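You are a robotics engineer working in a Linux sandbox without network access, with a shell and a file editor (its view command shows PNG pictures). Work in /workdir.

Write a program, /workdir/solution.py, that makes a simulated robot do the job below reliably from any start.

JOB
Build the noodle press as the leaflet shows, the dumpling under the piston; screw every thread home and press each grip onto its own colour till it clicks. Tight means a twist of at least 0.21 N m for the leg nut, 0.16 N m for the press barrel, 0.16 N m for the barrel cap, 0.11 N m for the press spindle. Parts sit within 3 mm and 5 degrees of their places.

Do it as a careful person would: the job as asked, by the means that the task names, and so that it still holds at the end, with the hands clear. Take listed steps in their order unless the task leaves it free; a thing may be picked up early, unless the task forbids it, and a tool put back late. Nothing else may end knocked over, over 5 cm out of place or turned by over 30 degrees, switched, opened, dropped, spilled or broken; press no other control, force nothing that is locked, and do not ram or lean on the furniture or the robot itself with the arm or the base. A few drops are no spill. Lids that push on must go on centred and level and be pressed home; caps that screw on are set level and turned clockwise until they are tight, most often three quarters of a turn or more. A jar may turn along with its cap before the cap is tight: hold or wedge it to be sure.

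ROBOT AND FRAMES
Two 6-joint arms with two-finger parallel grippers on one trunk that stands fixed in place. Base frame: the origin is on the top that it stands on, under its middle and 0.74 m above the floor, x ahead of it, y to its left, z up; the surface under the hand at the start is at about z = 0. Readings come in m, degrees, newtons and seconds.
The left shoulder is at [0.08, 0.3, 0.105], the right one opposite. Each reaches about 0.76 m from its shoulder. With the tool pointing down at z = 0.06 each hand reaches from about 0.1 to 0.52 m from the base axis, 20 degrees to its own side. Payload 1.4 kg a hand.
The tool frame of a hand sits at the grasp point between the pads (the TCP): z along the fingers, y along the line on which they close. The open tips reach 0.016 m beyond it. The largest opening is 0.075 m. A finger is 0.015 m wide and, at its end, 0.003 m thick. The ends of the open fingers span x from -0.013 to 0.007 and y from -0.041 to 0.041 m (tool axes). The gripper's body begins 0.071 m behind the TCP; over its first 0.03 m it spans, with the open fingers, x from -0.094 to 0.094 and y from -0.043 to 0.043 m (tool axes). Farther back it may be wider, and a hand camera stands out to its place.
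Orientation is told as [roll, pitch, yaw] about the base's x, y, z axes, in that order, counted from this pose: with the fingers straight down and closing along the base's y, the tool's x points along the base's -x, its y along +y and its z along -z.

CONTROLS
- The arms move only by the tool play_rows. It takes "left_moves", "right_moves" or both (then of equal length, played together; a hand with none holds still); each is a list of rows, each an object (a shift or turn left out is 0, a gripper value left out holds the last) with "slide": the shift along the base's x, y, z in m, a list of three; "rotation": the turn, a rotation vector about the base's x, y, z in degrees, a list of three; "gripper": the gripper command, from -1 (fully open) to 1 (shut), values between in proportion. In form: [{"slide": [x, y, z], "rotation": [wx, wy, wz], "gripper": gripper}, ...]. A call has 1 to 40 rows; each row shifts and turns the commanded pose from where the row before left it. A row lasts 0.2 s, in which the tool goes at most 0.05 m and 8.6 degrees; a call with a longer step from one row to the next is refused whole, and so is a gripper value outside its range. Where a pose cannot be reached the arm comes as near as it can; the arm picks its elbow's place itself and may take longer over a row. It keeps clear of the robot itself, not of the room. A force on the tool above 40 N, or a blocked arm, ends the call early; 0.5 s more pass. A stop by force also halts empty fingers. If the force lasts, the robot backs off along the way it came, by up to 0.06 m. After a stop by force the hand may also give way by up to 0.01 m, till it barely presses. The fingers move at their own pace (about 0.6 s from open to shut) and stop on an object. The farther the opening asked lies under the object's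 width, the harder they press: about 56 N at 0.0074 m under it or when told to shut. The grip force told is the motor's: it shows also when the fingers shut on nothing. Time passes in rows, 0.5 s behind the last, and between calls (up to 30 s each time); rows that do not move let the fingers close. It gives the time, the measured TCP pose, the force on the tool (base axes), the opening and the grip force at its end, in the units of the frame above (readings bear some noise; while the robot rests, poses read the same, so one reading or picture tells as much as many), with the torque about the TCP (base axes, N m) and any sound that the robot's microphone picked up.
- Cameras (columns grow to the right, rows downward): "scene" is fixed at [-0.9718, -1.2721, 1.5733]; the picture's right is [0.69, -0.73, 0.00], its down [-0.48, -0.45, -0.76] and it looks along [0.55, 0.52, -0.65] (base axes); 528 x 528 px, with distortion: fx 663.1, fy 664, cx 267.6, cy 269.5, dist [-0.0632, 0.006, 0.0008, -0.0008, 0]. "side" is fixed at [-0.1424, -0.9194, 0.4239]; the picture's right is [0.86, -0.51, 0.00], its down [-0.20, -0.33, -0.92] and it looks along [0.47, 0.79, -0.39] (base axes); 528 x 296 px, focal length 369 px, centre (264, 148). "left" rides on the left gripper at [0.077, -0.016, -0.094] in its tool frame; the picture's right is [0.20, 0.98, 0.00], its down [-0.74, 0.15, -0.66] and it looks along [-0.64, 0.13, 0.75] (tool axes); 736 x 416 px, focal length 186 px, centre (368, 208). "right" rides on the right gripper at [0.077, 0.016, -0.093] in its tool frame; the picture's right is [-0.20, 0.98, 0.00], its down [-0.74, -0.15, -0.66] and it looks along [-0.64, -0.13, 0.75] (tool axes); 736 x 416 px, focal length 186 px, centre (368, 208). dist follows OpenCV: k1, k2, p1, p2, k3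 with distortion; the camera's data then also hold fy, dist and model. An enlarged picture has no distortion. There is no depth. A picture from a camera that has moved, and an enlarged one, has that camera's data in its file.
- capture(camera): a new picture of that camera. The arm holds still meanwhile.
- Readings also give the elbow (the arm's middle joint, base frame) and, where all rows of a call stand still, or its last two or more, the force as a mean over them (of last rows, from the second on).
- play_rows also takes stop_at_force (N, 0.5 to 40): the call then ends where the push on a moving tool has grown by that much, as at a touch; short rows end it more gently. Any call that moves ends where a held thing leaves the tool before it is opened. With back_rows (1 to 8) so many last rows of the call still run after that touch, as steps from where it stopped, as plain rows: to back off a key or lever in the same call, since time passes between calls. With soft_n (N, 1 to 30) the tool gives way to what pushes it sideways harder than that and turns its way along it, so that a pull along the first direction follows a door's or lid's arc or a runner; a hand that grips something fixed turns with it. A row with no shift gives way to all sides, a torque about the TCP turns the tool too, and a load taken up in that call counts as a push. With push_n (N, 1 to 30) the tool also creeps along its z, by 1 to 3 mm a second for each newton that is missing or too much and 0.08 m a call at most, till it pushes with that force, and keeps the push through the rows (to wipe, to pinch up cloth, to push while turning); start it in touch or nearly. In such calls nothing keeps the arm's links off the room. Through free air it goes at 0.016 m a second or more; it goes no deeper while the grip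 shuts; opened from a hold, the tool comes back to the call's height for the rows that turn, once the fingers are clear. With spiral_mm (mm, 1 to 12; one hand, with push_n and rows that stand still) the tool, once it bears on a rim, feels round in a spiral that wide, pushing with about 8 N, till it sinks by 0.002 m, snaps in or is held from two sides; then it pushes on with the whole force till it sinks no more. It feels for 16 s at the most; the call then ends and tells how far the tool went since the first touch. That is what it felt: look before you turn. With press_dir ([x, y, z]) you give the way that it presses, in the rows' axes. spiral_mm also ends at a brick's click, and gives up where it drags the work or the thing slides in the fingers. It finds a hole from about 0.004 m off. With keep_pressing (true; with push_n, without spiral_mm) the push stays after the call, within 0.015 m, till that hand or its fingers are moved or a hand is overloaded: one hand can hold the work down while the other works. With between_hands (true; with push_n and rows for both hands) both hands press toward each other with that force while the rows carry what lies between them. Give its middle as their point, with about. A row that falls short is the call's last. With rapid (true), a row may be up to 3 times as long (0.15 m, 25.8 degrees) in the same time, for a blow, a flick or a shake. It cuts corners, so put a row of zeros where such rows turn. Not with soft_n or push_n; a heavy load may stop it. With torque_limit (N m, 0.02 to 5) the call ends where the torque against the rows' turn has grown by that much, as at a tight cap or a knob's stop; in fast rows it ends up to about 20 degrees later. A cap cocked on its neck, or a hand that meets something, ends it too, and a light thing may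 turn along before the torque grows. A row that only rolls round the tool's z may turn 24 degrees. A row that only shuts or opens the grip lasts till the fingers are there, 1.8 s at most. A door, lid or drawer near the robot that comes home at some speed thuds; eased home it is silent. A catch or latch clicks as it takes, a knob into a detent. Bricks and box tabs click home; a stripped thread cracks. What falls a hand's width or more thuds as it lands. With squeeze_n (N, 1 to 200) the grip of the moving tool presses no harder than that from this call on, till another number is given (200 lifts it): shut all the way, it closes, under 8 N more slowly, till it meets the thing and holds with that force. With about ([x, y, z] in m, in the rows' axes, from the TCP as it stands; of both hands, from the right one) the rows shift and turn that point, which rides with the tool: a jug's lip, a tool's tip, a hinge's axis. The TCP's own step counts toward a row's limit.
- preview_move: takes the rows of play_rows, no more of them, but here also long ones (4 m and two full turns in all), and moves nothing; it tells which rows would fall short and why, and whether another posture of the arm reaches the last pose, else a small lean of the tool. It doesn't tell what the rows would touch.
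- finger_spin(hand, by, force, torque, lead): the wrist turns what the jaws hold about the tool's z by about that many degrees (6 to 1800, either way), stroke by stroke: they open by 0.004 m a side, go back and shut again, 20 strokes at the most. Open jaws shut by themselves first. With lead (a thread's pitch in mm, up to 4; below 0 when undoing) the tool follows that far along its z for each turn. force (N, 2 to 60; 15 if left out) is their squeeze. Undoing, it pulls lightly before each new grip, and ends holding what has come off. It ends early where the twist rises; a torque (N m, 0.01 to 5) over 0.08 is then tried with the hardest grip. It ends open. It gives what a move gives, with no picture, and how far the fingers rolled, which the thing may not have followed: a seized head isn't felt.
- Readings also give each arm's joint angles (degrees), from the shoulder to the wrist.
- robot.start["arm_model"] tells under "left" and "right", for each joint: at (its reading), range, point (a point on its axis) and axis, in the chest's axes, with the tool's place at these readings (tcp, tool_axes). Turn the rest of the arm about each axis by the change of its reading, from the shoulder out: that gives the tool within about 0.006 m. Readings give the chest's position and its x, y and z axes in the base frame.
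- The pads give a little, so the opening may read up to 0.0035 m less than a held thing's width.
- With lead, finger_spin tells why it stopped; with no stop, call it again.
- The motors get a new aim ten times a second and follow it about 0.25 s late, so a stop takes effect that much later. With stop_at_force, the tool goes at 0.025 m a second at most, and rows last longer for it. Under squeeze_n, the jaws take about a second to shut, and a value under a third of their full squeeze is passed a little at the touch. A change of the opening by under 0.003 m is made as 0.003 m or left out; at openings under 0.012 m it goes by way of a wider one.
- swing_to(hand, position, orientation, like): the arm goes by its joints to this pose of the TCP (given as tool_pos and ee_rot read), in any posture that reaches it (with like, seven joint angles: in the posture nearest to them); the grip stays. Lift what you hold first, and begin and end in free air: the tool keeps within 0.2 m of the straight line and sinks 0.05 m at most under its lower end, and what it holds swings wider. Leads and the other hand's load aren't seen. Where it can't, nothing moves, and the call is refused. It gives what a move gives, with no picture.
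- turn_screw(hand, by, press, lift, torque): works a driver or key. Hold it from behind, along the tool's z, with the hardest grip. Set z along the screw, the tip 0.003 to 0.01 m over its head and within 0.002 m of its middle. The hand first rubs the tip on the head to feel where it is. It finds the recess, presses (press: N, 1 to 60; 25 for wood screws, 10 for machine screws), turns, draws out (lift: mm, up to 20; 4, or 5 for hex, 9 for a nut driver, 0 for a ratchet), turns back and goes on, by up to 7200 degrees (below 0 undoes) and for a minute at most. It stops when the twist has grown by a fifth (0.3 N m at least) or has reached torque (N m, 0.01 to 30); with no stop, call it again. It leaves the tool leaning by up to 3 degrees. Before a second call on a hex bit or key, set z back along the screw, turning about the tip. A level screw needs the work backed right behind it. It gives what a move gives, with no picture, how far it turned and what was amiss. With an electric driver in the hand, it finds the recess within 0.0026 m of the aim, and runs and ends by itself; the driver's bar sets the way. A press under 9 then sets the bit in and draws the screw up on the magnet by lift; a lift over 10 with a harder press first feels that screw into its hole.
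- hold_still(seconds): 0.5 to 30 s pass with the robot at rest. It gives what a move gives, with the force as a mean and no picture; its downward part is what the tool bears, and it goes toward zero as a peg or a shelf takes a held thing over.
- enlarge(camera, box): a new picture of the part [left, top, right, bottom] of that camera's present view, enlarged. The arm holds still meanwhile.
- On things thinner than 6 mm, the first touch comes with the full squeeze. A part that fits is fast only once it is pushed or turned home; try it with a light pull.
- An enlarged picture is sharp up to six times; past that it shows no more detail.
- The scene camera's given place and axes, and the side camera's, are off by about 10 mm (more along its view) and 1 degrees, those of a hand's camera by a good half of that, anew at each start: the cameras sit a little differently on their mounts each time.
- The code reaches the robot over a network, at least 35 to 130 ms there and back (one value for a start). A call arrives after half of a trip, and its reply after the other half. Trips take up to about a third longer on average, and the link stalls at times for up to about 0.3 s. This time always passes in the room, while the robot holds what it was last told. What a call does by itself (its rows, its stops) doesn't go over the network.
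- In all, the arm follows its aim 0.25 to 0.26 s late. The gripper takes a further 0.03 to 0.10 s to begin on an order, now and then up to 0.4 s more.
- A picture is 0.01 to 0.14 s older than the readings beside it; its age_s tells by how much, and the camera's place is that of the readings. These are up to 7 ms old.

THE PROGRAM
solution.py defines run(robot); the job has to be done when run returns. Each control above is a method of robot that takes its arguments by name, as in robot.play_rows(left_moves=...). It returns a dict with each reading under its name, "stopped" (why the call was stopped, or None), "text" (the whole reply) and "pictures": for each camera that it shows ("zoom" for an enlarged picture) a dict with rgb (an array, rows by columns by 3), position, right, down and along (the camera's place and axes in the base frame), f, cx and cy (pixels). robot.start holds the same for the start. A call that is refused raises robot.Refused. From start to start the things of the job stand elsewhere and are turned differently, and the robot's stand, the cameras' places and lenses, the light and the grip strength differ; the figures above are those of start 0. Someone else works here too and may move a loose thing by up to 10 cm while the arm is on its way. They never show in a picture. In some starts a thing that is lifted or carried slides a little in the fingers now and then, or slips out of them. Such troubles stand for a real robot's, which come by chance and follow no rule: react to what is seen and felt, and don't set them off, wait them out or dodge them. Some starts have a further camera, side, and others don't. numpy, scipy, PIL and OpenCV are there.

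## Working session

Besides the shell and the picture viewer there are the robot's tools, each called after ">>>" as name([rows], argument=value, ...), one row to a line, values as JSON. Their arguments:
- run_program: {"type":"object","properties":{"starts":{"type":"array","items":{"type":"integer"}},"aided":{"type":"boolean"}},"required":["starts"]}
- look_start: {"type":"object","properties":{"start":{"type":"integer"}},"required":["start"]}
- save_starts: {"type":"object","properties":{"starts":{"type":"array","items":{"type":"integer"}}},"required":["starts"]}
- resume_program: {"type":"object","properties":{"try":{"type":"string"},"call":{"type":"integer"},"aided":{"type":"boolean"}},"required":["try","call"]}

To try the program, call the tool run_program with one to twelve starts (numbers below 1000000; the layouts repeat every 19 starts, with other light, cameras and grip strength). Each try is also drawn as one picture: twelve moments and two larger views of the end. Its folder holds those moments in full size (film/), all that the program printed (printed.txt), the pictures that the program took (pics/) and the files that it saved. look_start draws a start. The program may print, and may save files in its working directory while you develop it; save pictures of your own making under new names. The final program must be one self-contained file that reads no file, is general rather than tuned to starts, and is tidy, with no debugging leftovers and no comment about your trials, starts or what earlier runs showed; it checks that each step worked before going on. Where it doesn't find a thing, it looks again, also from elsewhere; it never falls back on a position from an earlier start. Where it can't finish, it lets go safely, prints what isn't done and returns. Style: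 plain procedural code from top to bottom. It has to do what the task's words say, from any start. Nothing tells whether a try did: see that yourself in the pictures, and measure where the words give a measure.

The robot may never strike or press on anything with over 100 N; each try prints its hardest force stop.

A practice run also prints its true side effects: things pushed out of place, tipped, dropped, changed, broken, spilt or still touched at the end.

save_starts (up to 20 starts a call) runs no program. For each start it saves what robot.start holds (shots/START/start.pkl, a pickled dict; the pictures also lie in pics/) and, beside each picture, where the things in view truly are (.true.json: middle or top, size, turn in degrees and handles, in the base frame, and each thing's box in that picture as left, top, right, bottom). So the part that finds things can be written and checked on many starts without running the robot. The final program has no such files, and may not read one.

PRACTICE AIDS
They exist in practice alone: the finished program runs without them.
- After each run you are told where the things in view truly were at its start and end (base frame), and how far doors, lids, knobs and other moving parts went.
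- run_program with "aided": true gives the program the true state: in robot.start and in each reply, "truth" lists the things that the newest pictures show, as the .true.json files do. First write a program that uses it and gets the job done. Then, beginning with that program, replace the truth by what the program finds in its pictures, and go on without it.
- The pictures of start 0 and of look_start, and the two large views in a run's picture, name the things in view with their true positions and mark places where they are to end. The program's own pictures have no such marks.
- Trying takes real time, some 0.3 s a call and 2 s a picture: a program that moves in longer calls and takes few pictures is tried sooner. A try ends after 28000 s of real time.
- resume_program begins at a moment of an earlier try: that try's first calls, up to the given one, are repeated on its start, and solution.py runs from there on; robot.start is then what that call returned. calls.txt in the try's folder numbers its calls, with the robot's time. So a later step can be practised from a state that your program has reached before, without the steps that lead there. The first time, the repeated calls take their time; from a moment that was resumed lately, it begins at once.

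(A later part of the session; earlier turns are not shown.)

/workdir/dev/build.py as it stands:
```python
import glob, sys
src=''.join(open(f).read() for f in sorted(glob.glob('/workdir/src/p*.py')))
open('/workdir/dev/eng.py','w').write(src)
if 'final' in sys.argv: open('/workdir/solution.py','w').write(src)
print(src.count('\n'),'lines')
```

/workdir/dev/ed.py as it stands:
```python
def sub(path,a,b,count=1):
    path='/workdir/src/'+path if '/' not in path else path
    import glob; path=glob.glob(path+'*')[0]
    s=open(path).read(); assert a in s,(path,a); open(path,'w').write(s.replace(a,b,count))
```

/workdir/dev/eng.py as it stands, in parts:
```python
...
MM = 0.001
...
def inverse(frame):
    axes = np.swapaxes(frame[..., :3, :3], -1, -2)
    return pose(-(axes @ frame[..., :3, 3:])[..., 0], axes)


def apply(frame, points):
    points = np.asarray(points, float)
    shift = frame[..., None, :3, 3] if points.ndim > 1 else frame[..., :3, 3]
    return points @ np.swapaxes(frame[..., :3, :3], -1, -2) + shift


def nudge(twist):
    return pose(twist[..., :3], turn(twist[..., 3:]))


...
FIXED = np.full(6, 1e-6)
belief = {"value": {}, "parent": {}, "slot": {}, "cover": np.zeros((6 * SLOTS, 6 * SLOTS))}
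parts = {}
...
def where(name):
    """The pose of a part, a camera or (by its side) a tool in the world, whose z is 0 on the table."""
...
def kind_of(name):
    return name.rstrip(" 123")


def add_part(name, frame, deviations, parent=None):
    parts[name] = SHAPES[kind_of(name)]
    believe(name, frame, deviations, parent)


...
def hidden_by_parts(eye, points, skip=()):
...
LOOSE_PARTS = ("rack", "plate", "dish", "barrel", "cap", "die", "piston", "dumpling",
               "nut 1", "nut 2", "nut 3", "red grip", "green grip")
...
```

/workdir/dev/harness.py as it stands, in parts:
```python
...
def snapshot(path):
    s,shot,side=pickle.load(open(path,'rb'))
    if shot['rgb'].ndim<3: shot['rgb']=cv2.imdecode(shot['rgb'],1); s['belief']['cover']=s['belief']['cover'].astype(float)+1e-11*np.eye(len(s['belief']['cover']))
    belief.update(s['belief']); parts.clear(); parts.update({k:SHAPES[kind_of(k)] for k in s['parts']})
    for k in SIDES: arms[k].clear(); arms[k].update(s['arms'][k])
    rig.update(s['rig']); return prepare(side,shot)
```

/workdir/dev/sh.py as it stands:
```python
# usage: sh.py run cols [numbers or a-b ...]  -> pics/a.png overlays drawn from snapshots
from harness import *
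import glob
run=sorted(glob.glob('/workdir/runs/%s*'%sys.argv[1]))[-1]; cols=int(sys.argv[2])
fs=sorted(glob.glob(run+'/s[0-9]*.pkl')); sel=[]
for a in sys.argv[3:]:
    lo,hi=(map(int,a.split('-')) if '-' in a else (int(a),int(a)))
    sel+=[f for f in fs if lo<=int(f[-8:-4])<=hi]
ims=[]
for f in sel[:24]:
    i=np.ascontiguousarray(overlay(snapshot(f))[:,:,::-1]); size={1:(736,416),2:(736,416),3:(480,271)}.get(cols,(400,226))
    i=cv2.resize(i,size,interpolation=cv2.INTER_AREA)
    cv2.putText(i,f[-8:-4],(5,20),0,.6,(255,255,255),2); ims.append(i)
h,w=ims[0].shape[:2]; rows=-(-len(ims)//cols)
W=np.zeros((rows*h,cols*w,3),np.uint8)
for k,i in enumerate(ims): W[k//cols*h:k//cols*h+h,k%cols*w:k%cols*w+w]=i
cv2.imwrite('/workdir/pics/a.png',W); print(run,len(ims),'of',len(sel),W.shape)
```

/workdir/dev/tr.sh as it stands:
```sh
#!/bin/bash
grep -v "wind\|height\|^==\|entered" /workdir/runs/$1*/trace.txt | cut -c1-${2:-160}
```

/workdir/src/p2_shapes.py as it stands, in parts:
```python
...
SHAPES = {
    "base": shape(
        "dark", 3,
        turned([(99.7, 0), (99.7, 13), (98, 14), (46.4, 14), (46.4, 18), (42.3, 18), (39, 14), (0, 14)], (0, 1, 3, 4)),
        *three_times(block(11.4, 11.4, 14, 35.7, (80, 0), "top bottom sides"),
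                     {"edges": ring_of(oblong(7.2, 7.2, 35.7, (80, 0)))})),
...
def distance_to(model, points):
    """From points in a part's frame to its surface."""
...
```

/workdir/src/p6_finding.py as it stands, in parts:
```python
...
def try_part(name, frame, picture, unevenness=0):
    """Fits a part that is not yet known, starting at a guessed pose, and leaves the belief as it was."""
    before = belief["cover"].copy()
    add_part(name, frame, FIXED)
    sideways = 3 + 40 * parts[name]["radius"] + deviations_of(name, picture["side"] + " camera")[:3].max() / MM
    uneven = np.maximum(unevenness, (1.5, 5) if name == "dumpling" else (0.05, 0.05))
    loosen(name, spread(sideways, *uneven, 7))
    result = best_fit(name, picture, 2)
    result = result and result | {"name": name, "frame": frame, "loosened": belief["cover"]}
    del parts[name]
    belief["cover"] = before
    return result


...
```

View /workdir/pics/a.png

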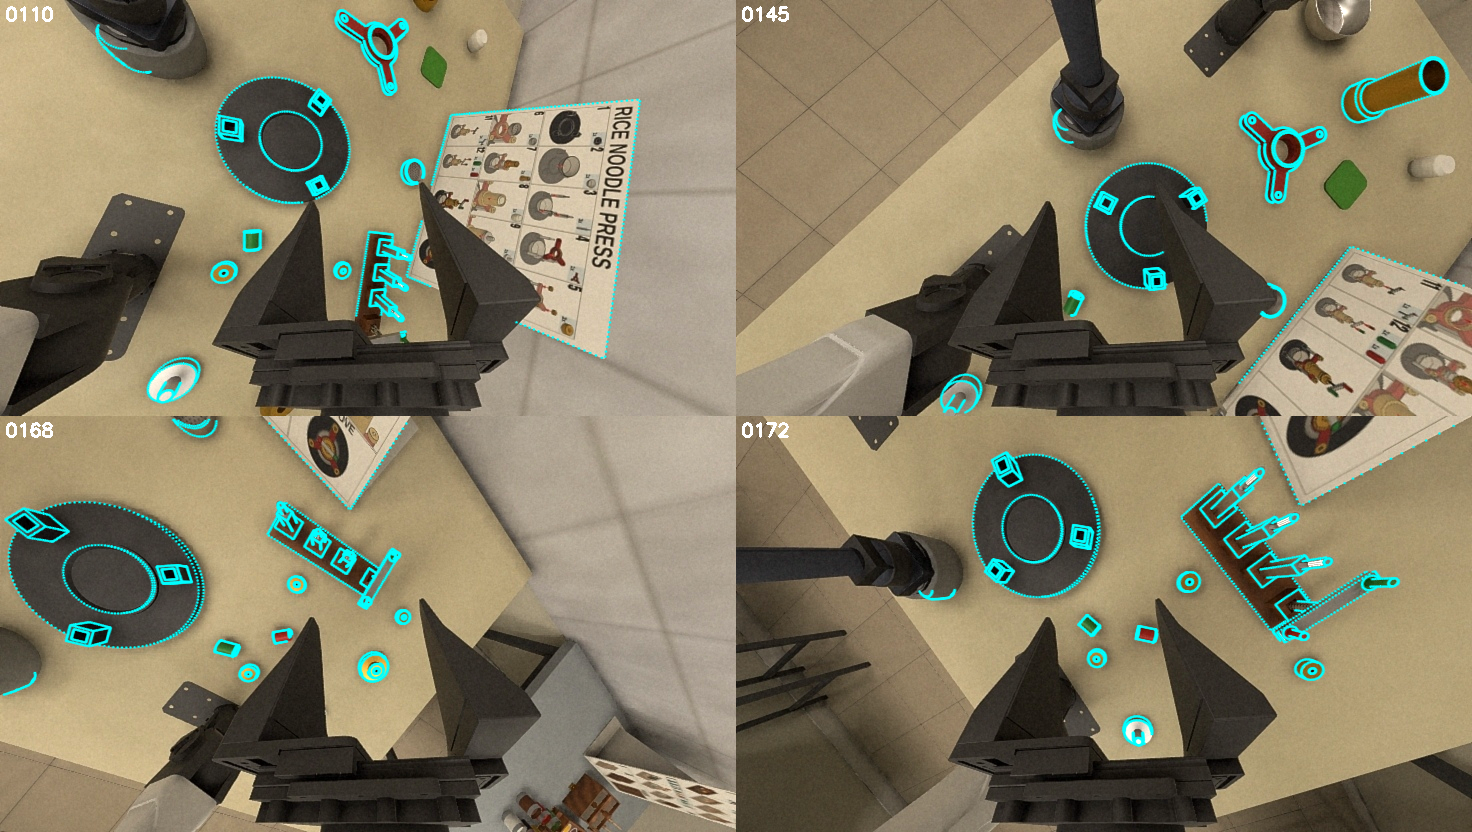

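```bash
cd /workdir && sed -n '/^def distance_to/,/^def /p' src/p2_shapes.py && grep -n '"pole"\|"mount"' src/p2_shapes.py && PYTHONPATH=dev python - <<'E'
from ed import sub
sub('p6','''def adopt(results):
    """Takes in the best of the tried parts if it matches well enough."""
    best = max(filter(None, results), key=lambda result: result["match"], default=None)
''','''def has_room(result):
    """Whether a tried part would lie clear of the known things."""
    edges = np.vstack(SHAPES[kind_of(result["name"])]["edges"])[::4, :3]
    points = apply(result["frame"] @ nudge(result["change"]), edges)
    rooms = np.min([distance_to(model, apply(inverse(where(other)), points)) for other, model in parts.items()], axis=0)
    return result["name"] == "base" or np.mean(rooms < -3 * MM) < 0.15


def adopt(results):
    """Takes in the best of the tried parts if it matches well enough."""
    best = max(filter(has_room, filter(None, results)), key=lambda result: result["match"], default=None)
''')
E
python dev/build.py; cd dev; python - <<'E'
from harness import *
p=snapshot('/workdir/runs/064_start2/s0110.pkl')
f=where('dumpling'); del parts['dumpling']
print(f[:3,3],where('pole')[:3,3],has_room({'name':'dumpling','frame':f,'change':np.zeros(6)}))
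for n in list(parts):
    if n in LOOSE_PARTS:
        f=where(n); m=parts.pop(n); print(n,has_room({'name':n,'frame':f,'change':np.zeros(6)}),end='; '); parts[n]=m
E
```

```text
def distance_to(model, points):
    """From points in a part's frame to its surface."""
    nearest = np.full(len(points), 9.0)
    for faces in model["solids"]:
        nearest = np.minimum(nearest, (points @ faces[:, :3].T + faces[:, 3]).max(axis=1))
    for x, y, r0, z0, r1, z1 in model["skins"]:
        r, z = np.hypot(points[:, 0] - x, points[:, 1] - y) - r0, points[:, 2] - z0
        share = np.clip((r * (r1 - r0) + z * (z1 - z0)) / ((r1 - r0) ** 2 + (z1 - z0) ** 2), 0, 1)
        nearest = np.minimum(nearest, np.hypot(r - share * (r1 - r0), z - share * (z1 - z0)))
    return nearest


def behind_solid(faces, eye, rays, ends, swell=-0.2 * MM):
121:    "pole": shape("dark", 0, turned([(47, 0), (47, 90), (22, 110), (22, 380), (80, 420), (80, 600)])),
122:    "mount": shape("dark", 2, block(39, 103, 0, 10)),
2436 lines
[-0.013 -0.035 -0.003] [ 0.005 -0.    -0.007] True
rack True; plate True; nut 1 True; die True; cap True; nut 2 True; green grip True; red grip True; nut 3 True; piston True; 
```

```bash
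cd /workdir && PYTHONPATH=dev python - <<'E'
from ed import sub
s=open('src/p6_finding.py').read()
a=s.index('def has_room'); b=s.index('def adopt')
s=s[:a]+s[b:]
s=s.replace("filter(has_room, filter(None, results))","filter(None, results)")
open('src/p6_finding.py','w').write(s)
sub('p6','''    result = result and result | {"name": name, "frame": frame, "loosened": belief["cover"]}
''','''    middle = apply(frame @ nudge(result["change"]) if result else frame, parts[name]["middle"])
    if name != "base" and hidden_by_parts(where(picture["side"] + " camera")[:3, 3], middle[None], [name])[0]:
        result = None
    result = result and result | {"name": name, "frame": frame, "loosened": belief["cover"]}
''')
E
python dev/build.py; cd dev; python - <<'E'
from harness import *
p=snapshot('/workdir/runs/064_start2/s0110.pkl')
for n in list(parts):
    if n in LOOSE_PARTS:
        f=where(n); m=parts.pop(n); r=try_part(n,f,p); print(n,r and round(r['match'],2),end='; '); add_part(n,f,FIXED)
E
```

```text
2431 lines
rack 0.82; plate 0.89; nut 1 0.9; die 0.87; cap None; nut 2 0.97; green grip 0.89; red grip None; nut 3 None; dumpling None; piston 0.9; 
```

>>> run_program(starts=[2], aided=true)

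```text
start 2: the program ran to its end; ended at 2352 s after 1565 calls; force stops 1, the hardest at 48 N; side effects: none; picture: runs/065_start2/film.png
truly, at the start (base frame, m): press base middle [0.188, -0.054, 0.018], turned 107.0 degrees; noodle dish middle [0.168, 0.456, 0.014], turned -174.0 degrees; press leg middle [0.411, -0.177, 0.054], turned -81.0 degrees; press leg middle [0.419, -0.226, 0.054], turned -81.0 degrees; press leg middle [0.427, -0.276, 0.054], turned -81.0 degrees; press top plate middle [0.255, 0.209, 0.009], turned 97.0 degrees; noodle die middle [0.441, 0.003, 0.008], turned 168.0 degrees; rice dumpling middle [0.516, 0.412, 0.018], turned 87.0 degrees; press piston middle [0.155, -0.424, 0.015], turned -28.0 degrees; leg nut middle [0.343, -0.241, 0.007], turned -87.0 degrees; leg nut middle [0.164, -0.274, 0.007], turned -24.0 degrees; leg nut middle [0.428, -0.44, 0.007], turned -16.0 degrees; press barrel middle [0.332, 0.402, 0.039], turned 110.0 degrees; barrel cap middle [0.306, -0.463, 0.014], turned -24.0 degrees; press spindle middle [0.437, -0.335, 0.046], turned 9.0 degrees; red spindle grip middle [0.254, -0.279, 0.011], turned 138.0 degrees
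truly, at the end (base frame, m): press base middle [0.2, 0.053, 0.018], turned -159.0 degrees; noodle dish middle [0.202, 0.053, 0.028], turned 173.0 degrees; press leg middle [0.251, 0.115, 0.062], turned 50.0 degrees; press leg middle [0.121, 0.066, 0.062], turned 80.0 degrees; press leg middle [0.229, -0.021, 0.062], turned 108.0 degrees; press top plate middle [0.208, 0.034, 0.092], turned -159.0 degrees; noodle die middle [0.201, 0.053, 0.101], turned -81.0 degrees; rice dumpling middle [0.202, 0.054, 0.115], turned 98.0 degrees; press piston middle [0.201, 0.052, 0.148], turned 144.0 degrees; leg nut middle [0.229, -0.021, 0.101], turned 61.0 degrees; leg nut middle [0.251, 0.115, 0.101], turned 148.0 degrees; leg nut middle [0.121, 0.066, 0.101], turned 167.0 degrees; press barrel middle [0.201, 0.053, 0.134], turned -31.0 degrees; barrel cap middle [0.201, 0.053, 0.176], turned -15.0 degrees; press spindle middle [0.201, 0.053, 0.21], turned 103.0 degrees; red spindle grip middle [0.083, -0.56, 0.01], turned -121.0 degrees
   [153 t183] SLID dish 0.91 [-1.   4.7  4.7 -5.9 -4.8  4.8]
   [162 t197] SLID dish 0.87 [ 1.  -3.5 -5.5 -0.6  0.9 -1. ]
   [817 t1209] SLID cap 0.75 [-0.   0.1 -5.7 -0.8 -1.  -0. ]
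   [831 t1226] SLID cap 0.61 [-1.8  1.5  0.9  4.2  4.5  0.1]
   [847 t1245] SLID cap 0.54 [-2.1  1.   0.6  2.3  4.6  0.3]
red grip: 34 is not a number from 1 to 30
red grip: 34 is not a number from 1 to 30
   [1225 t1900] SLID red grip 0.84 [ 0.   7.6  2.5 21.3 -0.3 -0.1]
red grip: 34 is not a number from 1 to 30
red grip: its place can't be reached with this grasp
red grip: 34 is not a number from 1 to 30
red grip: its place can't be reached with this grasp
red grip: its place can't be reached with this grasp
red grip: its place can't be reached with this grasp
red grip: it slipped out of the hand
red grip: 34 is not a number from 1 to 30
red grip: its place can't be reached with this grasp
red grip: 34 is not a number from 1 to 30
[1549 t2327] FAILED red grip [([0.201, -0.088], -34.0, 5, 0.084)]
Not done: red grip, green grip
```

```bash
cd /workdir && grep "^==" runs/065*/trace.txt | tail -20; dev/tr.sh 065 150 | tail -150
```

```text
== [135] stock  sim 163 real 135 (waiting 104)
== [171] dish  sim 207 real 172 (waiting 137)
== [204] leg 1  sim 253 real 210 (waiting 170)
== [236] leg 2  sim 293 real 247 (waiting 204)
== [271] leg 3  sim 339 real 290 (waiting 242)
== [305] plate  sim 380 real 329 (waiting 275)
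== [407] nut 1  sim 539 real 504 (waiting 446)
== [479] nut 2  sim 694 real 693 (waiting 629)
== [558] nut 3  sim 855 real 900 (waiting 831)
== [591] die  sim 894 real 953 (waiting 880)
== [696] barrel  sim 1053 real 1147 (waiting 1064)
== [731] dumpling  sim 1096 real 1180 (waiting 1094)
== [798] piston  sim 1184 real 1272 (waiting 1169)
== [908] cap  sim 1359 real 1544 (waiting 1429)
== [1124] spindle  sim 1748 real 1999 (waiting 1824)
== [1549] red grip  sim 2327 real 2816 (waiting 2570)
== [1565] end  sim 2352 real 2839 (waiting 2592)
   [1180 t1827] way round red grip 0.72
   [1195 t1848] fit [-1.6 -0.9 29.1 -0.1  0.1] [ 3.1  2.9 29.7 -0.6  2.4] F[0 1 2] T-0.04 g19.4 [([0.196, -0.097], -110.0, 1, 0.258)]
   [1201 t1856] fit [ 0.6 -2.2 17.2 -1.1  0.1] [ 0.1 -0.4 16.9 -1.2  0.1] F[ 0 -1  2] T0.03 g19.4 [([0.202, -0.096], -111.0, 3, 0.245)]
   [1203 t1859] fit [-0.4  0.7 21.3 -0.2 -0.2] [-0.3  0.6 21.  -0.1 -0.3] F[ 0  0 -4] T0.01 g19.4 [([0.202, -0.096], -111.0, 3, 0.249)]
   [1211 t1872] lowered [ 0.4  0.6 -0.3 -0.2 -0.2] F[1 0 2] T0.02 g19.4 [([0.2, -0.095], -109.0, 3, 0.232)]
   [1212 t1875] push 12 F[-2 -4  8] T0.05 g19.4 [ 0.192 -0.1    0.245] [[([0.206, -0.093], -108.0, 4, 0.23)]]
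   [1213 t1878] push 20 F[ 0  1 15] T-0.03 g19.4 [ 0.196 -0.098  0.239] [[([0.209, -0.091], -107.0, 4, 0.229)]]
   [1214] stopped in row 12 (right hand): the arm was blocked; the commanded pose is now the measured one
   [1214 t1881] push 28 F[0 1 5] T-0.06 g19.4 [ 0.193 -0.099  0.244] [[([0.206, -0.093], -108.0, 4, 0.229)]]
   [1215] TROUBLE in order
red grip: 34 is not a number from 1 to 30
[1219 t1889] set down red grip
   [1225 t1900] SLID red grip 0.84 [ 0.   7.6  2.5 21.3 -0.3 -0.1]
   [1228 t1907] lowered [-0.5  0.1  2.8 -0.   0.6] F[ 0 -1 14] T0.01 g19.4 [([0.288, -0.32], -86.0, 91, -0.003)]
[1231 t1910] take red grip right cost 1.07 placing 0.38 tilt 75 [ 0.27 -0.32  0.01]
   [1236 t1914] way round red grip 0.95
   [1236 t1914] way round red grip 0.73
   [1251 t1933] fit [ 0.8 -5.6 33.3 -1.1 -1. ] [ 3.8 -0.5 32.8 -1.  -3.2] F[ 0  0 -2] T-0.01 g19.4 [([0.204, -0.092], -110.0, 4, 0.261)]
   [1257 t1941] fit [-1.  -0.9 17.6 -0.9  0.9] [-1.8 -3.9 18.1  4.   0.4] F[ 1 -2  3] T0.02 g19.4 [([0.208, -0.094], -106.0, 2, 0.247)]
   [1259 t1944] fit [-2.  -3.5 20.8  5.   0.2] [-5.1  0.5 20.3  4.7 -0. ] F[ 0 -1 -3] T-0.01 g19.4 [([0.207, -0.094], -106.0, 1, 0.249)]
   [1265 t1952] fit [-3.1  0.7 17.3 -0.8  0.9] [-3.1  0.7 17.3 -0.9  0.8] F[ 1 -2  3] T0.02 g19.4 [([0.206, -0.095], -110.0, 6, 0.245)]
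   [1267 t1954] fit [-3.1  2.4 18.7  0.5  0.6] [-3.1  2.4 18.4  0.5  0.8] F[-1  1 -2] T-0.02 g19.4 [([0.204, -0.095], -110.0, 5, 0.246)]
   [1273 t1964] lowered [-1.   3.8  0.8  1.1  0.2] F[0 0 2] T-0.05 g19.4 [([0.204, -0.095], -110.0, 4, 0.233)]
   [1274 t1967] push 12 F[ 1 -2  7] T0.00 g19.4 [ 0.195 -0.097  0.245] [[([0.211, -0.089], -111.0, 13, 0.225)]]
   [1275 t1970] push 20 F[ 0 -1  4] T-0.04 g19.4 [ 0.193 -0.099  0.182] [[([0.209, -0.09], -111.0, 10, 0.162)]]
   [1276] right hand out of reach, approached as far as the arm can: row 11 (row 11: joint 3 at its end (1 is at the shoulder); short by 0.0 m and 0.0
   [1276 t1973] push 28 F[ 0 -4 14] T0.05 g19.4 [ 0.201 -0.093  0.174] [[([0.216, -0.084], -111.0, 23, 0.16)]]
   [1277] TROUBLE in order
red grip: 34 is not a number from 1 to 30
   [1282] right hand out of reach, approached as far as the arm can: row 5 (row 5: the arm would meet the robot's body; short by 0.008 m and 2.0 degre
[1282 t1982] set down red grip
   [1295] right hand out of reach, approached as far as the arm can: row 1 (row 1: the arm would meet the robot's body; short by 0.009 m and 2.0 degre
   [1296] right hand out of reach, approached as far as the arm can: row 1 (row 1: the arm would meet the robot's body; short by 0.009 m and 3.0 degre
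   [1297] right hand out of reach, approached as far as the arm can: row 1 (row 1: the arm would meet the robot's body; short by 0.014 m and 1.0 degre
   [1298] right hand out of reach, approached as far as the arm can: row 2 (row 2: the arm would meet the robot's body; short by 0.007 m and 6.0 degre
red grip: its place can't be reached with this grasp
   [1347] stopped in row 7 (right hand): the force on the tool passed its limit at 48 N (the readings are from after the stop); the commanded pose is 
[1347 t2004] set down red grip
   [1355 t2020] lowered [ 1.5 -0.2  1.4 -0.7 -0. ] F[ 0 -2  6] T0.01 g19.4 [([0.287, -0.3], -171.0, 88, -0.003)]
[1358 t2022] take red grip right cost 1.57 placing 0.51 tilt 75 [ 0.278 -0.288  0.01 ]
   [1363 t2026] way round red grip 0.96
   [1363 t2026] way round red grip 0.70
   [1375 t2043] fit [-0.1 -2.6 26.6  0.5 -0.1] [-0.4 -2.5 27.   0.2 -0. ] F[-2  2  2] T0.00 g19.4 [([0.205, -0.09], -109.0, 5, 0.256)]
   [1382 t2055] lowered [-1.6  1.4 -0.1 -0.  -0.2] F[0 0 2] T-0.05 g19.4 [([0.206, -0.093], -110.0, 5, 0.231)]
   [1383 t2058] push 12 F[0 0 1] T0.01 g19.4 [ 0.19  -0.101  0.19 ] [[([0.205, -0.093], -110.0, 5, 0.171)]]
   [1384 t2061] push 20 F[-1 -2 11] T0.02 g19.4 [ 0.2   -0.093  0.176] [[([0.215, -0.084], -110.0, 18, 0.162)]]
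   [1385] right hand out of reach, approached as far as the arm can: row 4 (row 4: joint 3 at its end (1 is at the shoulder); short by 0.0 m and 0.0 d
   [1385 t2062] push 28 F[ 1 -1 14] T0.04 g19.4 [ 0.202 -0.092  0.174] [[([0.218, -0.084], -110.0, 23, 0.161)]]
   [1386] TROUBLE in order
red grip: 34 is not a number from 1 to 30
   [1391] right hand out of reach, approached as far as the arm can: row 3 (row 3: the arm would meet the robot's body; short by 0.019 m and 4.0 degre
[1391 t2070] set down red grip
   [1393] right hand out of reach, approached as far as the arm can: row 1 (row 1: the arm would meet the robot's body; short by 0.011 m and 3.0 degre
red grip: its place can't be reached with this grasp
[1399 t2090] set down red grip
red grip: its place can't be reached with this grasp
[1404 t2104] set down red grip
red grip: its place can't be reached with this grasp
[1409 t2118] set down red grip
   [1415] TROUBLE in order
red grip: it slipped out of the hand
[1417 t2136] find red grip
   [1424 t2144] looked from elsewhere red grip 0.93 [([0.298, -0.425], 140.0, 90, -0.003)]
   [1425 t2144] way round red grip 0.94
   [1425 t2144] way round red grip 0.81
[1425 t2144] found red grip [ 0.303 -0.415  0.012] lean 92 [([0.298, -0.425], 140.0, 90, -0.003)]
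[1425 t2144] take red grip right cost 3.67 placing 1.24 tilt 68 [ 0.303 -0.415  0.012]
   [1430 t2149] way round red grip 0.86
   [1430 t2149] way round red grip 0.62
   [1442 t2168] fit [ 0.6 -1.2 26.7  0.3 -0.5] [ 0.9 -0.7 27.5  0.3 -0.6] F[0 0 2] T-0.04 g20.0 [([0.203, -0.09], -23.0, 4, 0.255)]
   [1450 t2181] lowered [-0.1  2.2 -1.4  0.1 -0.1] F[1 0 3] T-0.07 g20.0 [([0.205, -0.092], -23.0, 5, 0.229)]
   [1451 t2184] push 12 F[0 0 2] T0.00 g20.0 [ 0.19  -0.105  0.185] [[([0.204, -0.093], -23.0, 5, 0.168)]]
   [1452 t2187] push 20 F[ -4 -11  10] T0.12 g20.0 [ 0.194 -0.101  0.125] [[([0.208, -0.089], -23.0, 7, 0.111)]]
   [1453] right hand out of reach, approached as far as the arm can: row 10 (row 10: joint 3 at its end (1 is at the shoulder); short by 0.0 m and 0.0
   [1453 t2190] push 28 F[-3 -2 16] T-0.05 g20.0 [ 0.211 -0.088  0.118] [[([0.223, -0.075], -23.0, 20, 0.11)]]
   [1454] TROUBLE in order
red grip: 34 is not a number from 1 to 30
   [1459] right hand out of reach, approached as far as the arm can: row 2 (row 2: the arm would meet the robot's body; short by 0.012 m and 3.0 degre
[1459 t2198] set down red grip
   [1461] right hand out of reach, approached as far as the arm can: row 6 (row 6: the arm would meet the robot's body; short by 0.007 m and 3.0 degre
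   [1465] right hand out of reach, approached as far as the arm can: row 19 (row 19: joint 6 at its end (1 is at the shoulder); short by 0.01 m and 4.
red grip: its place can't be reached with this grasp
   [1467] right hand out of reach, approached as far as the arm can: row 31 (row 31: the arm is stretched; short by 0.007 m and 1.0 degrees) | the rig
   [1468] the right forearm leant on something, up to 14 N | hardest press of base, trunk or arm so far: 44 N
   [1469] hardest press of base, trunk or arm so far: 44 N
   [1470] hardest press of base, trunk or arm so far: 44 N
   [1471] hardest press of base, trunk or arm so far: 44 N
   [1472] hardest press of base, trunk or arm so far: 44 N
[1472 t2235] set down red grip
   [1474] hardest press of base, trunk or arm so far: 44 N
   [1475] hardest press of base, trunk or arm so far: 44 N
   [1476] hardest press of base, trunk or arm so far: 44 N
   [1478] hardest press of base, trunk or arm so far: 44 N
   [1479] hardest press of base, trunk or arm so far: 44 N
   [1480] hardest press of base, trunk or arm so far: 44 N
   [1480 t2249] lowered [-0.8  1.6  0.6 -0.2 -0.4] F[ 4  2 10] T-0.05 g19.4 [([0.226, -0.398], -98.0, 70, -0.004)]
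   [1481] hardest press of base, trunk or arm so far: 44 N
   [1482] hardest press of base, trunk or arm so far: 44 N
   [1484] hardest press of base, trunk or arm so far: 44 N
[1512 t2254] take red grip right cost 5.13 placing 0.96 tilt 75 [ 0.209 -0.403  0.01 ]
   [1513] hardest press of base, trunk or arm so far: 44 N
   [1515] hardest press of base, trunk or arm so far: 44 N
   [1518 t2283] way round red grip 0.97
   [1518 t2283] way round red grip 0.60
   [1520] hardest press of base, trunk or arm so far: 44 N
   [1521] hardest press of base, trunk or arm so far: 44 N
   [1523] hardest press of base, trunk or arm so far: 44 N
   [1524] hardest press of base, trunk or arm so far: 44 N
   [1525] hardest press of base, trunk or arm so far: 44 N
   [1528] hardest press of base, trunk or arm so far: 44 N
   [1531] hardest press of base, trunk or arm so far: 44 N
   [1532] hardest press of base, trunk or arm so far: 44 N
   [1533] hardest press of base, trunk or arm so far: 44 N
   [1534] hardest press of base, trunk or arm so far: 44 N
   [1536] hardest press of base, trunk or arm so far: 44 N
   [1537] hardest press of base, trunk or arm so far: 44 N
   [1538 t2308] fit [-4.4 -2.4 28.5  0.2 -0.3] [-4.1 -2.5 28.6  0.  -0.5] F[-1  0  0] T-0.01 g19.8 [([0.207, -0.091], -35.0, 5, 0.257)]
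   [1539] hardest press of base, trunk or arm so far: 44 N
   [1540] hardest press of base, trunk or arm so far: 44 N
   [1541] hardest press of base, trunk or arm so far: 44 N
   [1542] hardest press of base, trunk or arm so far: 44 N
   [1543] hardest press of base, trunk or arm so far: 44 N
   [1544] hardest press of base, trunk or arm so far: 44 N
   [1545] hardest press of base, trunk or arm so far: 44 N
   [1545 t2320] lowered [ 3.  -0.5 -1.1 -0.2 -0.2] F[0 1 2] T0.05 g19.8 [([0.202, -0.089], -34.0, 5, 0.231)]
   [1546] hardest press of base, trunk or arm so far: 44 N
   [1546 t2323] push 12 F[1 0 1] T0.02 g19.8 [ 0.184 -0.1    0.191] [[([0.201, -0.089], -34.0, 5, 0.17)]]
   [1547] hardest press of base, trunk or arm so far: 44 N
   [1547 t2326] push 20 F[-1  1  1] T0.03 g19.8 [ 0.184 -0.1    0.118] [[([0.201, -0.089], -34.0, 5, 0.098)]]
   [1548] right hand out of reach, approached as far as the arm can: row 3 (row 3: joint 3 at its end (1 is at the shoulder); short by 0.0 m and 0.0 d
   [1548 t2327] push 28 F[ 0 -2  0] T0.04 g19.8 [ 0.184 -0.1    0.104] [[([0.201, -0.088], -34.0, 5, 0.084)]]
   [1549] TROUBLE in order
red grip: 34 is not a number from 1 to 30
[1549 t2327] FAILED red grip [([0.201, -0.088], -34.0, 5, 0.084)]
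   [1550] hardest press of base, trunk or arm so far: 44 N
   [1551] hardest press of base, trunk or arm so far: 44 N
   [1552] hardest press of base, trunk or arm so far: 44 N
   [1553] hardest press of base, trunk or arm so far: 44 N
   [1554] hardest press of base, trunk or arm so far: 44 N
[1554 t2335] set down red grip
   [1556] hardest press of base, trunk or arm so far: 44 N
   [1557] hardest press of base, trunk or arm so far: 44 N
   [1559] hardest press of base, trunk or arm so far: 44 N
   [1560] hardest press of base, trunk or arm so far: 44 N
   [1561] hardest press of base, trunk or arm so far: 44 N
   [1561 t2347] lowered [-0.8  0.2  0.9 -0.1 -0.4] F[1 1 7] T0.00 g19.8 [([0.085, -0.558], -121.0, 90, 0.0)]
   [1562] hardest press of base, trunk or arm so far: 44 N
   [1563] hardest press of base, trunk or arm so far: 44 N
   [1565] hardest press of base, trunk or arm so far: 44 N
Not done: red grip, green grip
```

```bash
cd /workdir && grep -n "heard" runs/065*/trace.txt | cut -c1-150; awk '/DONE cap/,/way round red/' runs/065*/trace.txt | cut -c1-150 | head -120
```

```text
263:   [1160] heard: snap
268:   [1167] heard: pop
[908 t1359] DONE cap [([0.187, -0.054], 102.0, 0, 0.162)]
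== [908] cap  sim 1359 real 1544 (waiting 1429)
[916 t1374] take spindle right cost 2.05 placing 1.90 tilt 38 [ 0.426 -0.329  0.008]
   [935 t1419] fit [ 3.   1.5 37.6  0.3 -0.4] [ 1.8  0.2 37.5  0.4 -0.7] F[ 1 -1  0] T-0.01 g15.7 [([0.187, -0.052], 102.0, 1, 0.2)]
   [940 t1424] fit [-0.8  0.4 24.5 -0.4  0.1] [-1.2  0.  24.6 -0.4 -0.1] F[ 0 -1 10] T0.01 g15.7 [([0.187, -0.054], 101.0, 0, 0.188)]
   [940 t1424] entered [-1.2  0.  24.6 -0.4 -0.1] F[ 0 -1 10] T0.01 g15.7
   [941 t1430] wind 79/80 tilt 37 z186.9 F[0 1 3] T0.07 g15.5 [([0.187, -0.055], 23.0, 0, 0.187)]
   [944 t1431] height 24.2
   [947 t1438] wind 64/65 tilt 34 z186.4 F[-1 -2  0] T0.03 g17.9 [([0.187, -0.054], -42.0, 0, 0.186)]
   [948 t1438] height 23.5
   [956 t1455] wind 70/70 tilt 43 z185.5 F[0 0 4] T0.06 g18.9 [([0.187, -0.054], -111.0, 0, 0.186)]
   [957 t1455] height 23.0
   [965 t1468] wind 100/100 tilt 44 z184.5 F[ 2 -1  0] T0.03 g17.8 [([0.187, -0.054], 150.0, 0, 0.185)]
   [966 t1468] height 21.6
   [974 t1486] wind 64/65 tilt 43 z183.6 F[ 0 -2  0] T0.05 g17.9 [([0.187, -0.054], 87.0, 0, 0.184)]
   [975 t1486] height 21.0
   [983 t1501] wind 105/105 tilt 43 z182.4 F[ 2 -1  0] T0.06 g17.8 [([0.187, -0.055], -18.0, 0, 0.183)]
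   [984 t1501] height 19.5
   [993 t1519] wind 60/60 tilt 35 z181.5 F[-1 -3  0] T0.10 g17.9 [([0.187, -0.054], -77.0, 0, 0.182)]
   [994 t1519] height 19.2
   [1002 t1533] wind 109/110 tilt 47 z180.6 F[ 2 -1  0] T0.07 g17.0 [([0.187, -0.055], 174.0, 0, 0.181)]
   [1003 t1533] height 17.8
   [1011 t1550] wind 44/45 tilt 32 z179.9 F[0 0 1] T0.06 g17.9 [([0.187, -0.054], 130.0, 0, 0.18)]
   [1012 t1550] height 17.0
   [1022 t1567] wind 105/105 tilt 39 z178.7 F[ 0 -1  1] T0.06 g17.0 [([0.187, -0.054], 25.0, 0, 0.179)]
   [1023 t1567] height 16.0
   [1031 t1580] wind 69/70 tilt 34 z178.1 F[1 0 0] T0.11 g18.1 [([0.187, -0.054], -44.0, 0, 0.178)]
   [1032 t1580] height 15.3
   [1040 t1598] wind 99/100 tilt 65 z177.1 F[1 0 2] T0.04 g17.9 [([0.187, -0.055], -142.0, 0, 0.177)]
   [1041 t1598] height 14.2
   [1046 t1608] wind 80/80 tilt 36 z176.2 F[ 1 -2  1] T0.05 g17.9 [([0.187, -0.054], 139.0, 0, 0.176)]
   [1047 t1608] height 13.2
   [1055 t1625] wind 75/75 tilt 43 z175.3 F[0 0 4] T0.04 g18.4 [([0.187, -0.054], 64.0, 0, 0.176)]
   [1056 t1625] height 12.3
   [1058 t1630] wind 84/85 tilt 37 z174.3 F[ 0 -1  2] T0.08 g18.9 [([0.187, -0.055], -20.0, 0, 0.175)]
   [1059 t1630] height 11.4
   [1067 t1646] wind 49/50 tilt 23 z173.7 F[ 2 -1 -1] T0.08 g18.1 [([0.187, -0.054], -69.0, 0, 0.174)]
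   [1068 t1646] height 10.7
   [1070 t1652] wind 99/100 tilt 37 z172.5 F[ 0 -2  0] T0.06 g15.8 [([0.187, -0.054], -170.0, 0, 0.173)]
   [1071 t1652] height 9.8
   [1073 t1658] wind 59/60 tilt 32 z172.1 F[-2 -2  0] T0.01 g17.9 [([0.187, -0.054], 131.0, 0, 0.172)]
   [1074 t1658] height 9.1
   [1084 t1680] wind 109/110 tilt 39 z170.9 F[ 2 -2  0] T0.06 g17.1 [([0.187, -0.054], 22.0, 0, 0.171)]
   [1085 t1680] height 8.1
   [1095 t1696] wind 69/70 tilt 42 z170.3 F[-2 -3  2] T-0.02 g17.6 [([0.187, -0.054], -46.0, 0, 0.17)]
   [1096 t1696] height 7.3
   [1103 t1713] wind 94/95 tilt 55 z169.2 F[ 2 -1  0] T0.08 g17.8 [([0.187, -0.054], -140.0, 0, 0.169)]
   [1104 t1713] height 5.7
   [1106 t1719] wind 74/75 tilt 26 z167.9 F[ 0  1 -1] T0.06 g17.9 [([0.187, -0.055], 145.0, 0, 0.168)]
   [1107 t1719] height 5.2
   [1115] stopped in row 5 (right hand): the torque grew by the amount asked; the commanded pose is now the measured one
   [1115 t1736] wind 36/80 tilt 37 z167.8 F[-1  0  1] T-0.17 g19.4 [([0.187, -0.054], 108.0, 0, 0.168)]
   [1117 t1737] height 5.1
   [1120 t1742] wind 4/5 tilt 38 z168.0 F[2 0 3] T0.27 g15.7 [([0.187, -0.054], 106.0, 0, 0.168)]
   [1121 t1744] wind 5/5 tilt 38 z168.0 F[3 0 3] T0.23 g15.7 [([0.187, -0.054], 102.0, 0, 0.168)]
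   [1122 t1746] wind 2/5 tilt 39 z168.0 F[ 6 -1  2] T1.14 g16.0 [([0.186, -0.054], 101.0, 0, 0.168)]
[1124 t1748] DONE spindle [([0.187, -0.054], 101.0, 0, 0.168)]
== [1124] spindle  sim 1748 real 1999 (waiting 1824)
[1127 t1750] take red grip right cost 0.63 placing 0.26 tilt 75 [ 0.237 -0.27   0.01 ]
   [1134 t1758] way round red grip 0.94
```

```bash
cd /workdir && cat dev/lg.py; python dev/lg.py 065 1203 1215 | cut -c1-260; python dev/sh.py 065 2 1195 1201 1203 1216-1222
```

```text
import pickle,numpy as np,sys,glob
run,a,b=sys.argv[1],int(sys.argv[2]),int(sys.argv[3])
L=pickle.load(open(glob.glob(f'/workdir/runs/{run}*/log.pkl')[0],'rb')); last={}
for n,c,k,d in L:
    side='left' if 'left_moves' in k else 'right'
    if c=='play_rows' and a<=n<=b:
        rows=k[side+'_moves']; p=np.array(d[side+'_tool_pos'])*1000
        print(n,side[0],len(rows),'cmd',np.round(np.sum([r.get('slide',[0,0,0]) for r in rows],axis=0)*1000,1),'rot',np.round(np.sum([r.get('rotation',[0,0,0]) for r in rows],axis=0),1),'got',np.round(p-last.get(side,p),1),'F',d[side+'_wrist_force'],'gap',d[side+'_finger_gap'],d['stopped'] or '',{x:y for x,y in k.items() if 'moves' not in x and y},np.round(d[side+'_joint angles']).astype(int) if len(sys.argv)>4 else '')
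    elif a<=n<=b: print(n,c)
    for s in('left','right'):
        if s+'_tool_pos' in d: last[s]=np.array(d[s+'_tool_pos'])*1000
1203 enlarge
1204 r 6 cmd [1.5 2.1 3.7] rot [-12.2   4.    2.1] got [1.2 2.9 2.9] F [0.5, -0.1, -1.5] gap 0.0194  {} 
1205 r 2 cmd [-0.5  3.4  1. ] rot [ 1.9 -0.2 -0.2] got [-2.6  0.9 -2.1] F [2.5, -0.8, 1.6] gap 0.0194  {} 
1206 r 2 cmd [ 1.  -0.1 -3.2] rot [-0.4 -0.8  0.3] got [ 1.4  0.2 -1.7] F [0.2, -0.9, 1.9] gap 0.0194  {} 
1207 r 5 cmd [-5.1 -7.7 -4.5] rot [-0.7  1.   0.5] got [-0.8 -4.3  1.3] F [1.7, 5.4, 0.6] gap 0.0194  {} 
1208 r 8 cmd [ 4.2  3.4 -4.8] rot [12.3 -3.5 -1.9] got [-0.7  0.9 -8.3] F [0.6, -1.1, 1.8] gap 0.0194  {} 
1209 r 5 cmd [-1.2 -0.3 -3.1] rot [ 0.  -0.6  0.5] got [ 0.6 -0.7 -4.5] F [-1.0, 1.5, 1.5] gap 0.0194  {} 
1210 r 4 cmd [ 0.3 -0.5 -4.5] rot [-0.1  0.1 -0.1] got [-0.9  0.4 -4. ] F [-0.1, -0.2, 2.1] gap 0.0194  {} 
1211 r 4 cmd [-0.6  0.3 -1.6] rot [0.  0.  0.1] got [-0.1  0.1 -1. ] F [0.6, 0.3, 1.6] gap 0.0194  {} 
1212 r 12 cmd [0 0 0] rot [0 0 0] got [ 6.4  3.7 -6.3] F [-1.8, -4.3, 8.4] gap 0.0194  {'push_n': 12, 'press_dir': [-0.01643689747450215, -0.012585305157190599, -0.9997856962847154]} 
1213 r 12 cmd [0 0 0] rot [0 0 0] got [ 4.5  2.8 -6.7] F [0.1, 0.9, 15.4] gap 0.0194  {'push_n': 20, 'press_dir': [-0.01649712032561186, -0.012577702645461082, -0.9997848000530538]} 
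1214 r 12 cmd [0 0 0] rot [0 0 0] got [-0.8  0.4  4.4] F [-0.4, 1.3, 5.1] gap 0.0194 stopped in row 12 (right hand): the arm was blocked; the commanded pose is now the measured one {'push_n': 28, 'press_dir': [-0.016643047880550592, -0.012682114321176123, -0.9
/workdir/runs/065_start2 3 of 3 (832, 1472, 3)
```

```bash
cd /workdir && sed -n '250,280p' runs/065*/trace.txt | cut -c1-170; python dev/lg.py 065 1150 1168 | cut -c1-200; python dev/sh.py 065 2 1145-1168
```

```text
   [1117 t1737] height 5.1
   [1120 t1742] wind 4/5 tilt 38 z168.0 F[2 0 3] T0.27 g15.7 [([0.187, -0.054], 106.0, 0, 0.168)]
   [1121 t1744] wind 5/5 tilt 38 z168.0 F[3 0 3] T0.23 g15.7 [([0.187, -0.054], 102.0, 0, 0.168)]
   [1122 t1746] wind 2/5 tilt 39 z168.0 F[ 6 -1  2] T1.14 g16.0 [([0.186, -0.054], 101.0, 0, 0.168)]
[1124 t1748] DONE spindle [([0.187, -0.054], 101.0, 0, 0.168)]
== [1124] spindle  sim 1748 real 1999 (waiting 1824)
[1127 t1750] take red grip right cost 0.63 placing 0.26 tilt 75 [ 0.237 -0.27   0.01 ]
   [1134 t1758] way round red grip 0.94
   [1134 t1758] way round red grip 0.60
   [1150 t1778] fit [ 0.2  0.3 30.9 -0.  -1. ] [ 1.1  2.6 33.2 -0.6 -1.3] F[-1  0 -2] T-0.02 g19.8 [([0.191, -0.099], -128.0, 2, 0.261)]
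   [1158 t1791] lowered [-0.2 -1.4  2.7 -1.5  0.3] F[1 0 2] T0.06 g19.8 [([0.195, -0.096], -125.0, 2, 0.235)]
   [1158 t1791] entered [-0.2 -1.4  6.7 -1.5  0.3] F[1 0 2] T0.06 g19.8
   [1159 t1794] push 12 F[-3 -4  9] T0.00 g19.8 [ 0.188 -0.1    0.246] [[([0.202, -0.094], -126.0, 4, 0.229)]]
   [1160] heard: snap
   [1160 t1797] push 20 F[ 2 -4 16] T-0.04 g19.8 [ 0.196 -0.095  0.241] [[([0.21, -0.09], -126.0, 1, 0.229)]]
   [1161 t1800] push 28 F[ 4 -1 24] T0.01 g19.8 [ 0.199 -0.093  0.234] [[([0.211, -0.089], -123.0, 1, 0.229)]]
   [1162] TROUBLE in order
red grip: 34 is not a number from 1 to 30
   [1167] heard: pop
[1167 t1810] set down red grip
   [1172 t1821] lowered [-1.8 -0.5  1.9 -0.5  0.4] F[ 0 -1  6] T0.01 g19.4 [([0.062, -0.537], 161.0, 89, -0.003)]
[1175 t1823] take red grip right cost 0.96 placing 0.48 tilt 82 [ 0.061 -0.528  0.01 ]
   [1180 t1827] way round red grip 0.90
   [1180 t1827] way round red grip 0.72
   [1195 t1848] fit [-1.6 -0.9 29.1 -0.1  0.1] [ 3.1  2.9 29.7 -0.6  2.4] F[0 1 2] T-0.04 g19.4 [([0.196, -0.097], -110.0, 1, 0.258)]
   [1201 t1856] fit [ 0.6 -2.2 17.2 -1.1  0.1] [ 0.1 -0.4 16.9 -1.2  0.1] F[ 0 -1  2] T0.03 g19.4 [([0.202, -0.096], -111.0, 3, 0.245)]
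   [1203 t1859] fit [-0.4  0.7 21.3 -0.2 -0.2] [-0.3  0.6 21.  -0.1 -0.3] F[ 0  0 -4] T0.01 g19.4 [([0.202, -0.096], -111.0, 3, 0.249)]
   [1211 t1872] lowered [ 0.4  0.6 -0.3 -0.2 -0.2] F[1 0 2] T0.02 g19.4 [([0.2, -0.095], -109.0, 3, 0.232)]
   [1211 t1872] entered [ 0.4  0.6  3.7 -0.2 -0.2] F[1 0 2] T0.02 g19.4
   [1212 t1875] push 12 F[-2 -4  8] T0.05 g19.4 [ 0.192 -0.1    0.245] [[([0.206, -0.093], -108.0, 4, 0.23)]]
   [1213 t1878] push 20 F[ 0  1 15] T-0.03 g19.4 [ 0.196 -0.098  0.239] [[([0.209, -0.091], -107.0, 4, 0.229)]]
1150 enlarge
1151 r 6 cmd [ 3.6  4.4 -5.6] rot [-12.6   3.2   4.1] got [ 1.3  6.4 -6.8] F [0.3, -0.7, -1.7] gap 0.0198  {} 
1152 r 2 cmd [ 3.6  0.6 -0.8] rot [ 1.5 -0.  -1.6] got [ 0.2 -2.3 -3.7] F [0.5, -0.6, 1.5] gap 0.0198  {} 
1153 r 2 cmd [ 0.1  1.2 -3.8] rot [-0.5 -0.5  1.1] got [ 1.5  1.4 -2.7] F [-0.5, -0.6, 2.0] gap 0.0198  {} 
1154 r 5 cmd [-4.4 -9.4 -3.5] rot [-0.7  0.7 -0.1] got [-0.3 -4.9  1.2] F [2.3, 5.4, -0.1] gap 0.0198  {} 
1155 r 8 cmd [ 3.9  4.7 -3.9] rot [12.4 -3.9 -1.4] got [ 1.   1.3 -6.8] F [-2.0, 0.0, 0.6] gap 0.0198  {} 
1156 r 4 cmd [-0.5 -0.3 -2.9] rot [ 0.1 -0.6  0.4] got [-1.4  0.8 -4.4] F [1.2, -0.4, 2.4] gap 0.0198  {} 
1157 r 4 cmd [-1.   0.6 -4.4] rot [0.  0.  0.2] got [ 0.5 -0.6 -2.1] F [-0.6, 1.8, 0.9] gap 0.0198  {} 
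1158 r 4 cmd [ 0.7 -0.7 -3. ] rot [ 0.1 -0.4 -0.5] got [-0.6  0.5 -1.3] F [1.1, -0.4, 1.7] gap 0.0198  {} 
1159 r 12 cmd [0 0 0] rot [0 0 0] got [ 7.6  3.3 -8.9] F [-3.0, -4.2, 9.2] gap 0.0198  {'push_n': 12, 'press_dir': [-0.014890052621390941, -0.013372095943320101, -0.9997997166347942]} 
1160 r 12 cmd [0 0 0] rot [0 0 0] got [ 8.7  4.9 -6.2] F [1.8, -4.3, 15.7] gap 0.0198  {'push_n': 20, 'press_dir': [-0.01493134459093458, -0.013405048676880384, -0.9997986595403484]} 
1161 r 12 cmd [0 0 0] rot [0 0 0] got [ 3.3  3.3 -7.2] F [4.2, -0.7, 23.7] gap 0.0198  {'push_n': 28, 'press_dir': [-0.015200824509481781, -0.01350725618627232, -0.9997932231039328]} 
1163 r 4 cmd [ 0.   0.4 13.1] rot [-0.5  0.4  0.1] got [-0.3 -0.1 12.2] F [-2.3, 0.5, -4.2] gap 0.0198  {} 
1164 r 4 cmd [-0.2  0.2 13.3] rot [0.3 0.9 0. ] got [-0.4 -0.3  1.2] F [0.4, 0.1, -4.8] gap 0.0197  {} 
1165 r 5 cmd [-0.4 -0.4  2.8] rot [-2.2  1.7  0. ] got [-1.   0.1  0.5] F [0.9, -0.3, -6.5] gap 0.0197  {} 
1166 r 5 cmd [-0.8 -0.3  2.9] rot [-2.2  1.7  0. ] got [-1.  -2.   2.3] F [1.8, 2.4, -7.6] gap 0.0195  {} 
1167 r 9 cmd [-11.1  -5.3  32.3] rot [-12.4   6.3 -21.7] got [-11.   -2.9  43.5] F [0.4, -1.4, -1.5] gap 0.0194  {} 
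1168 preview_move
/workdir/runs/065_start2 2 of 2 (416, 1472, 3)
```

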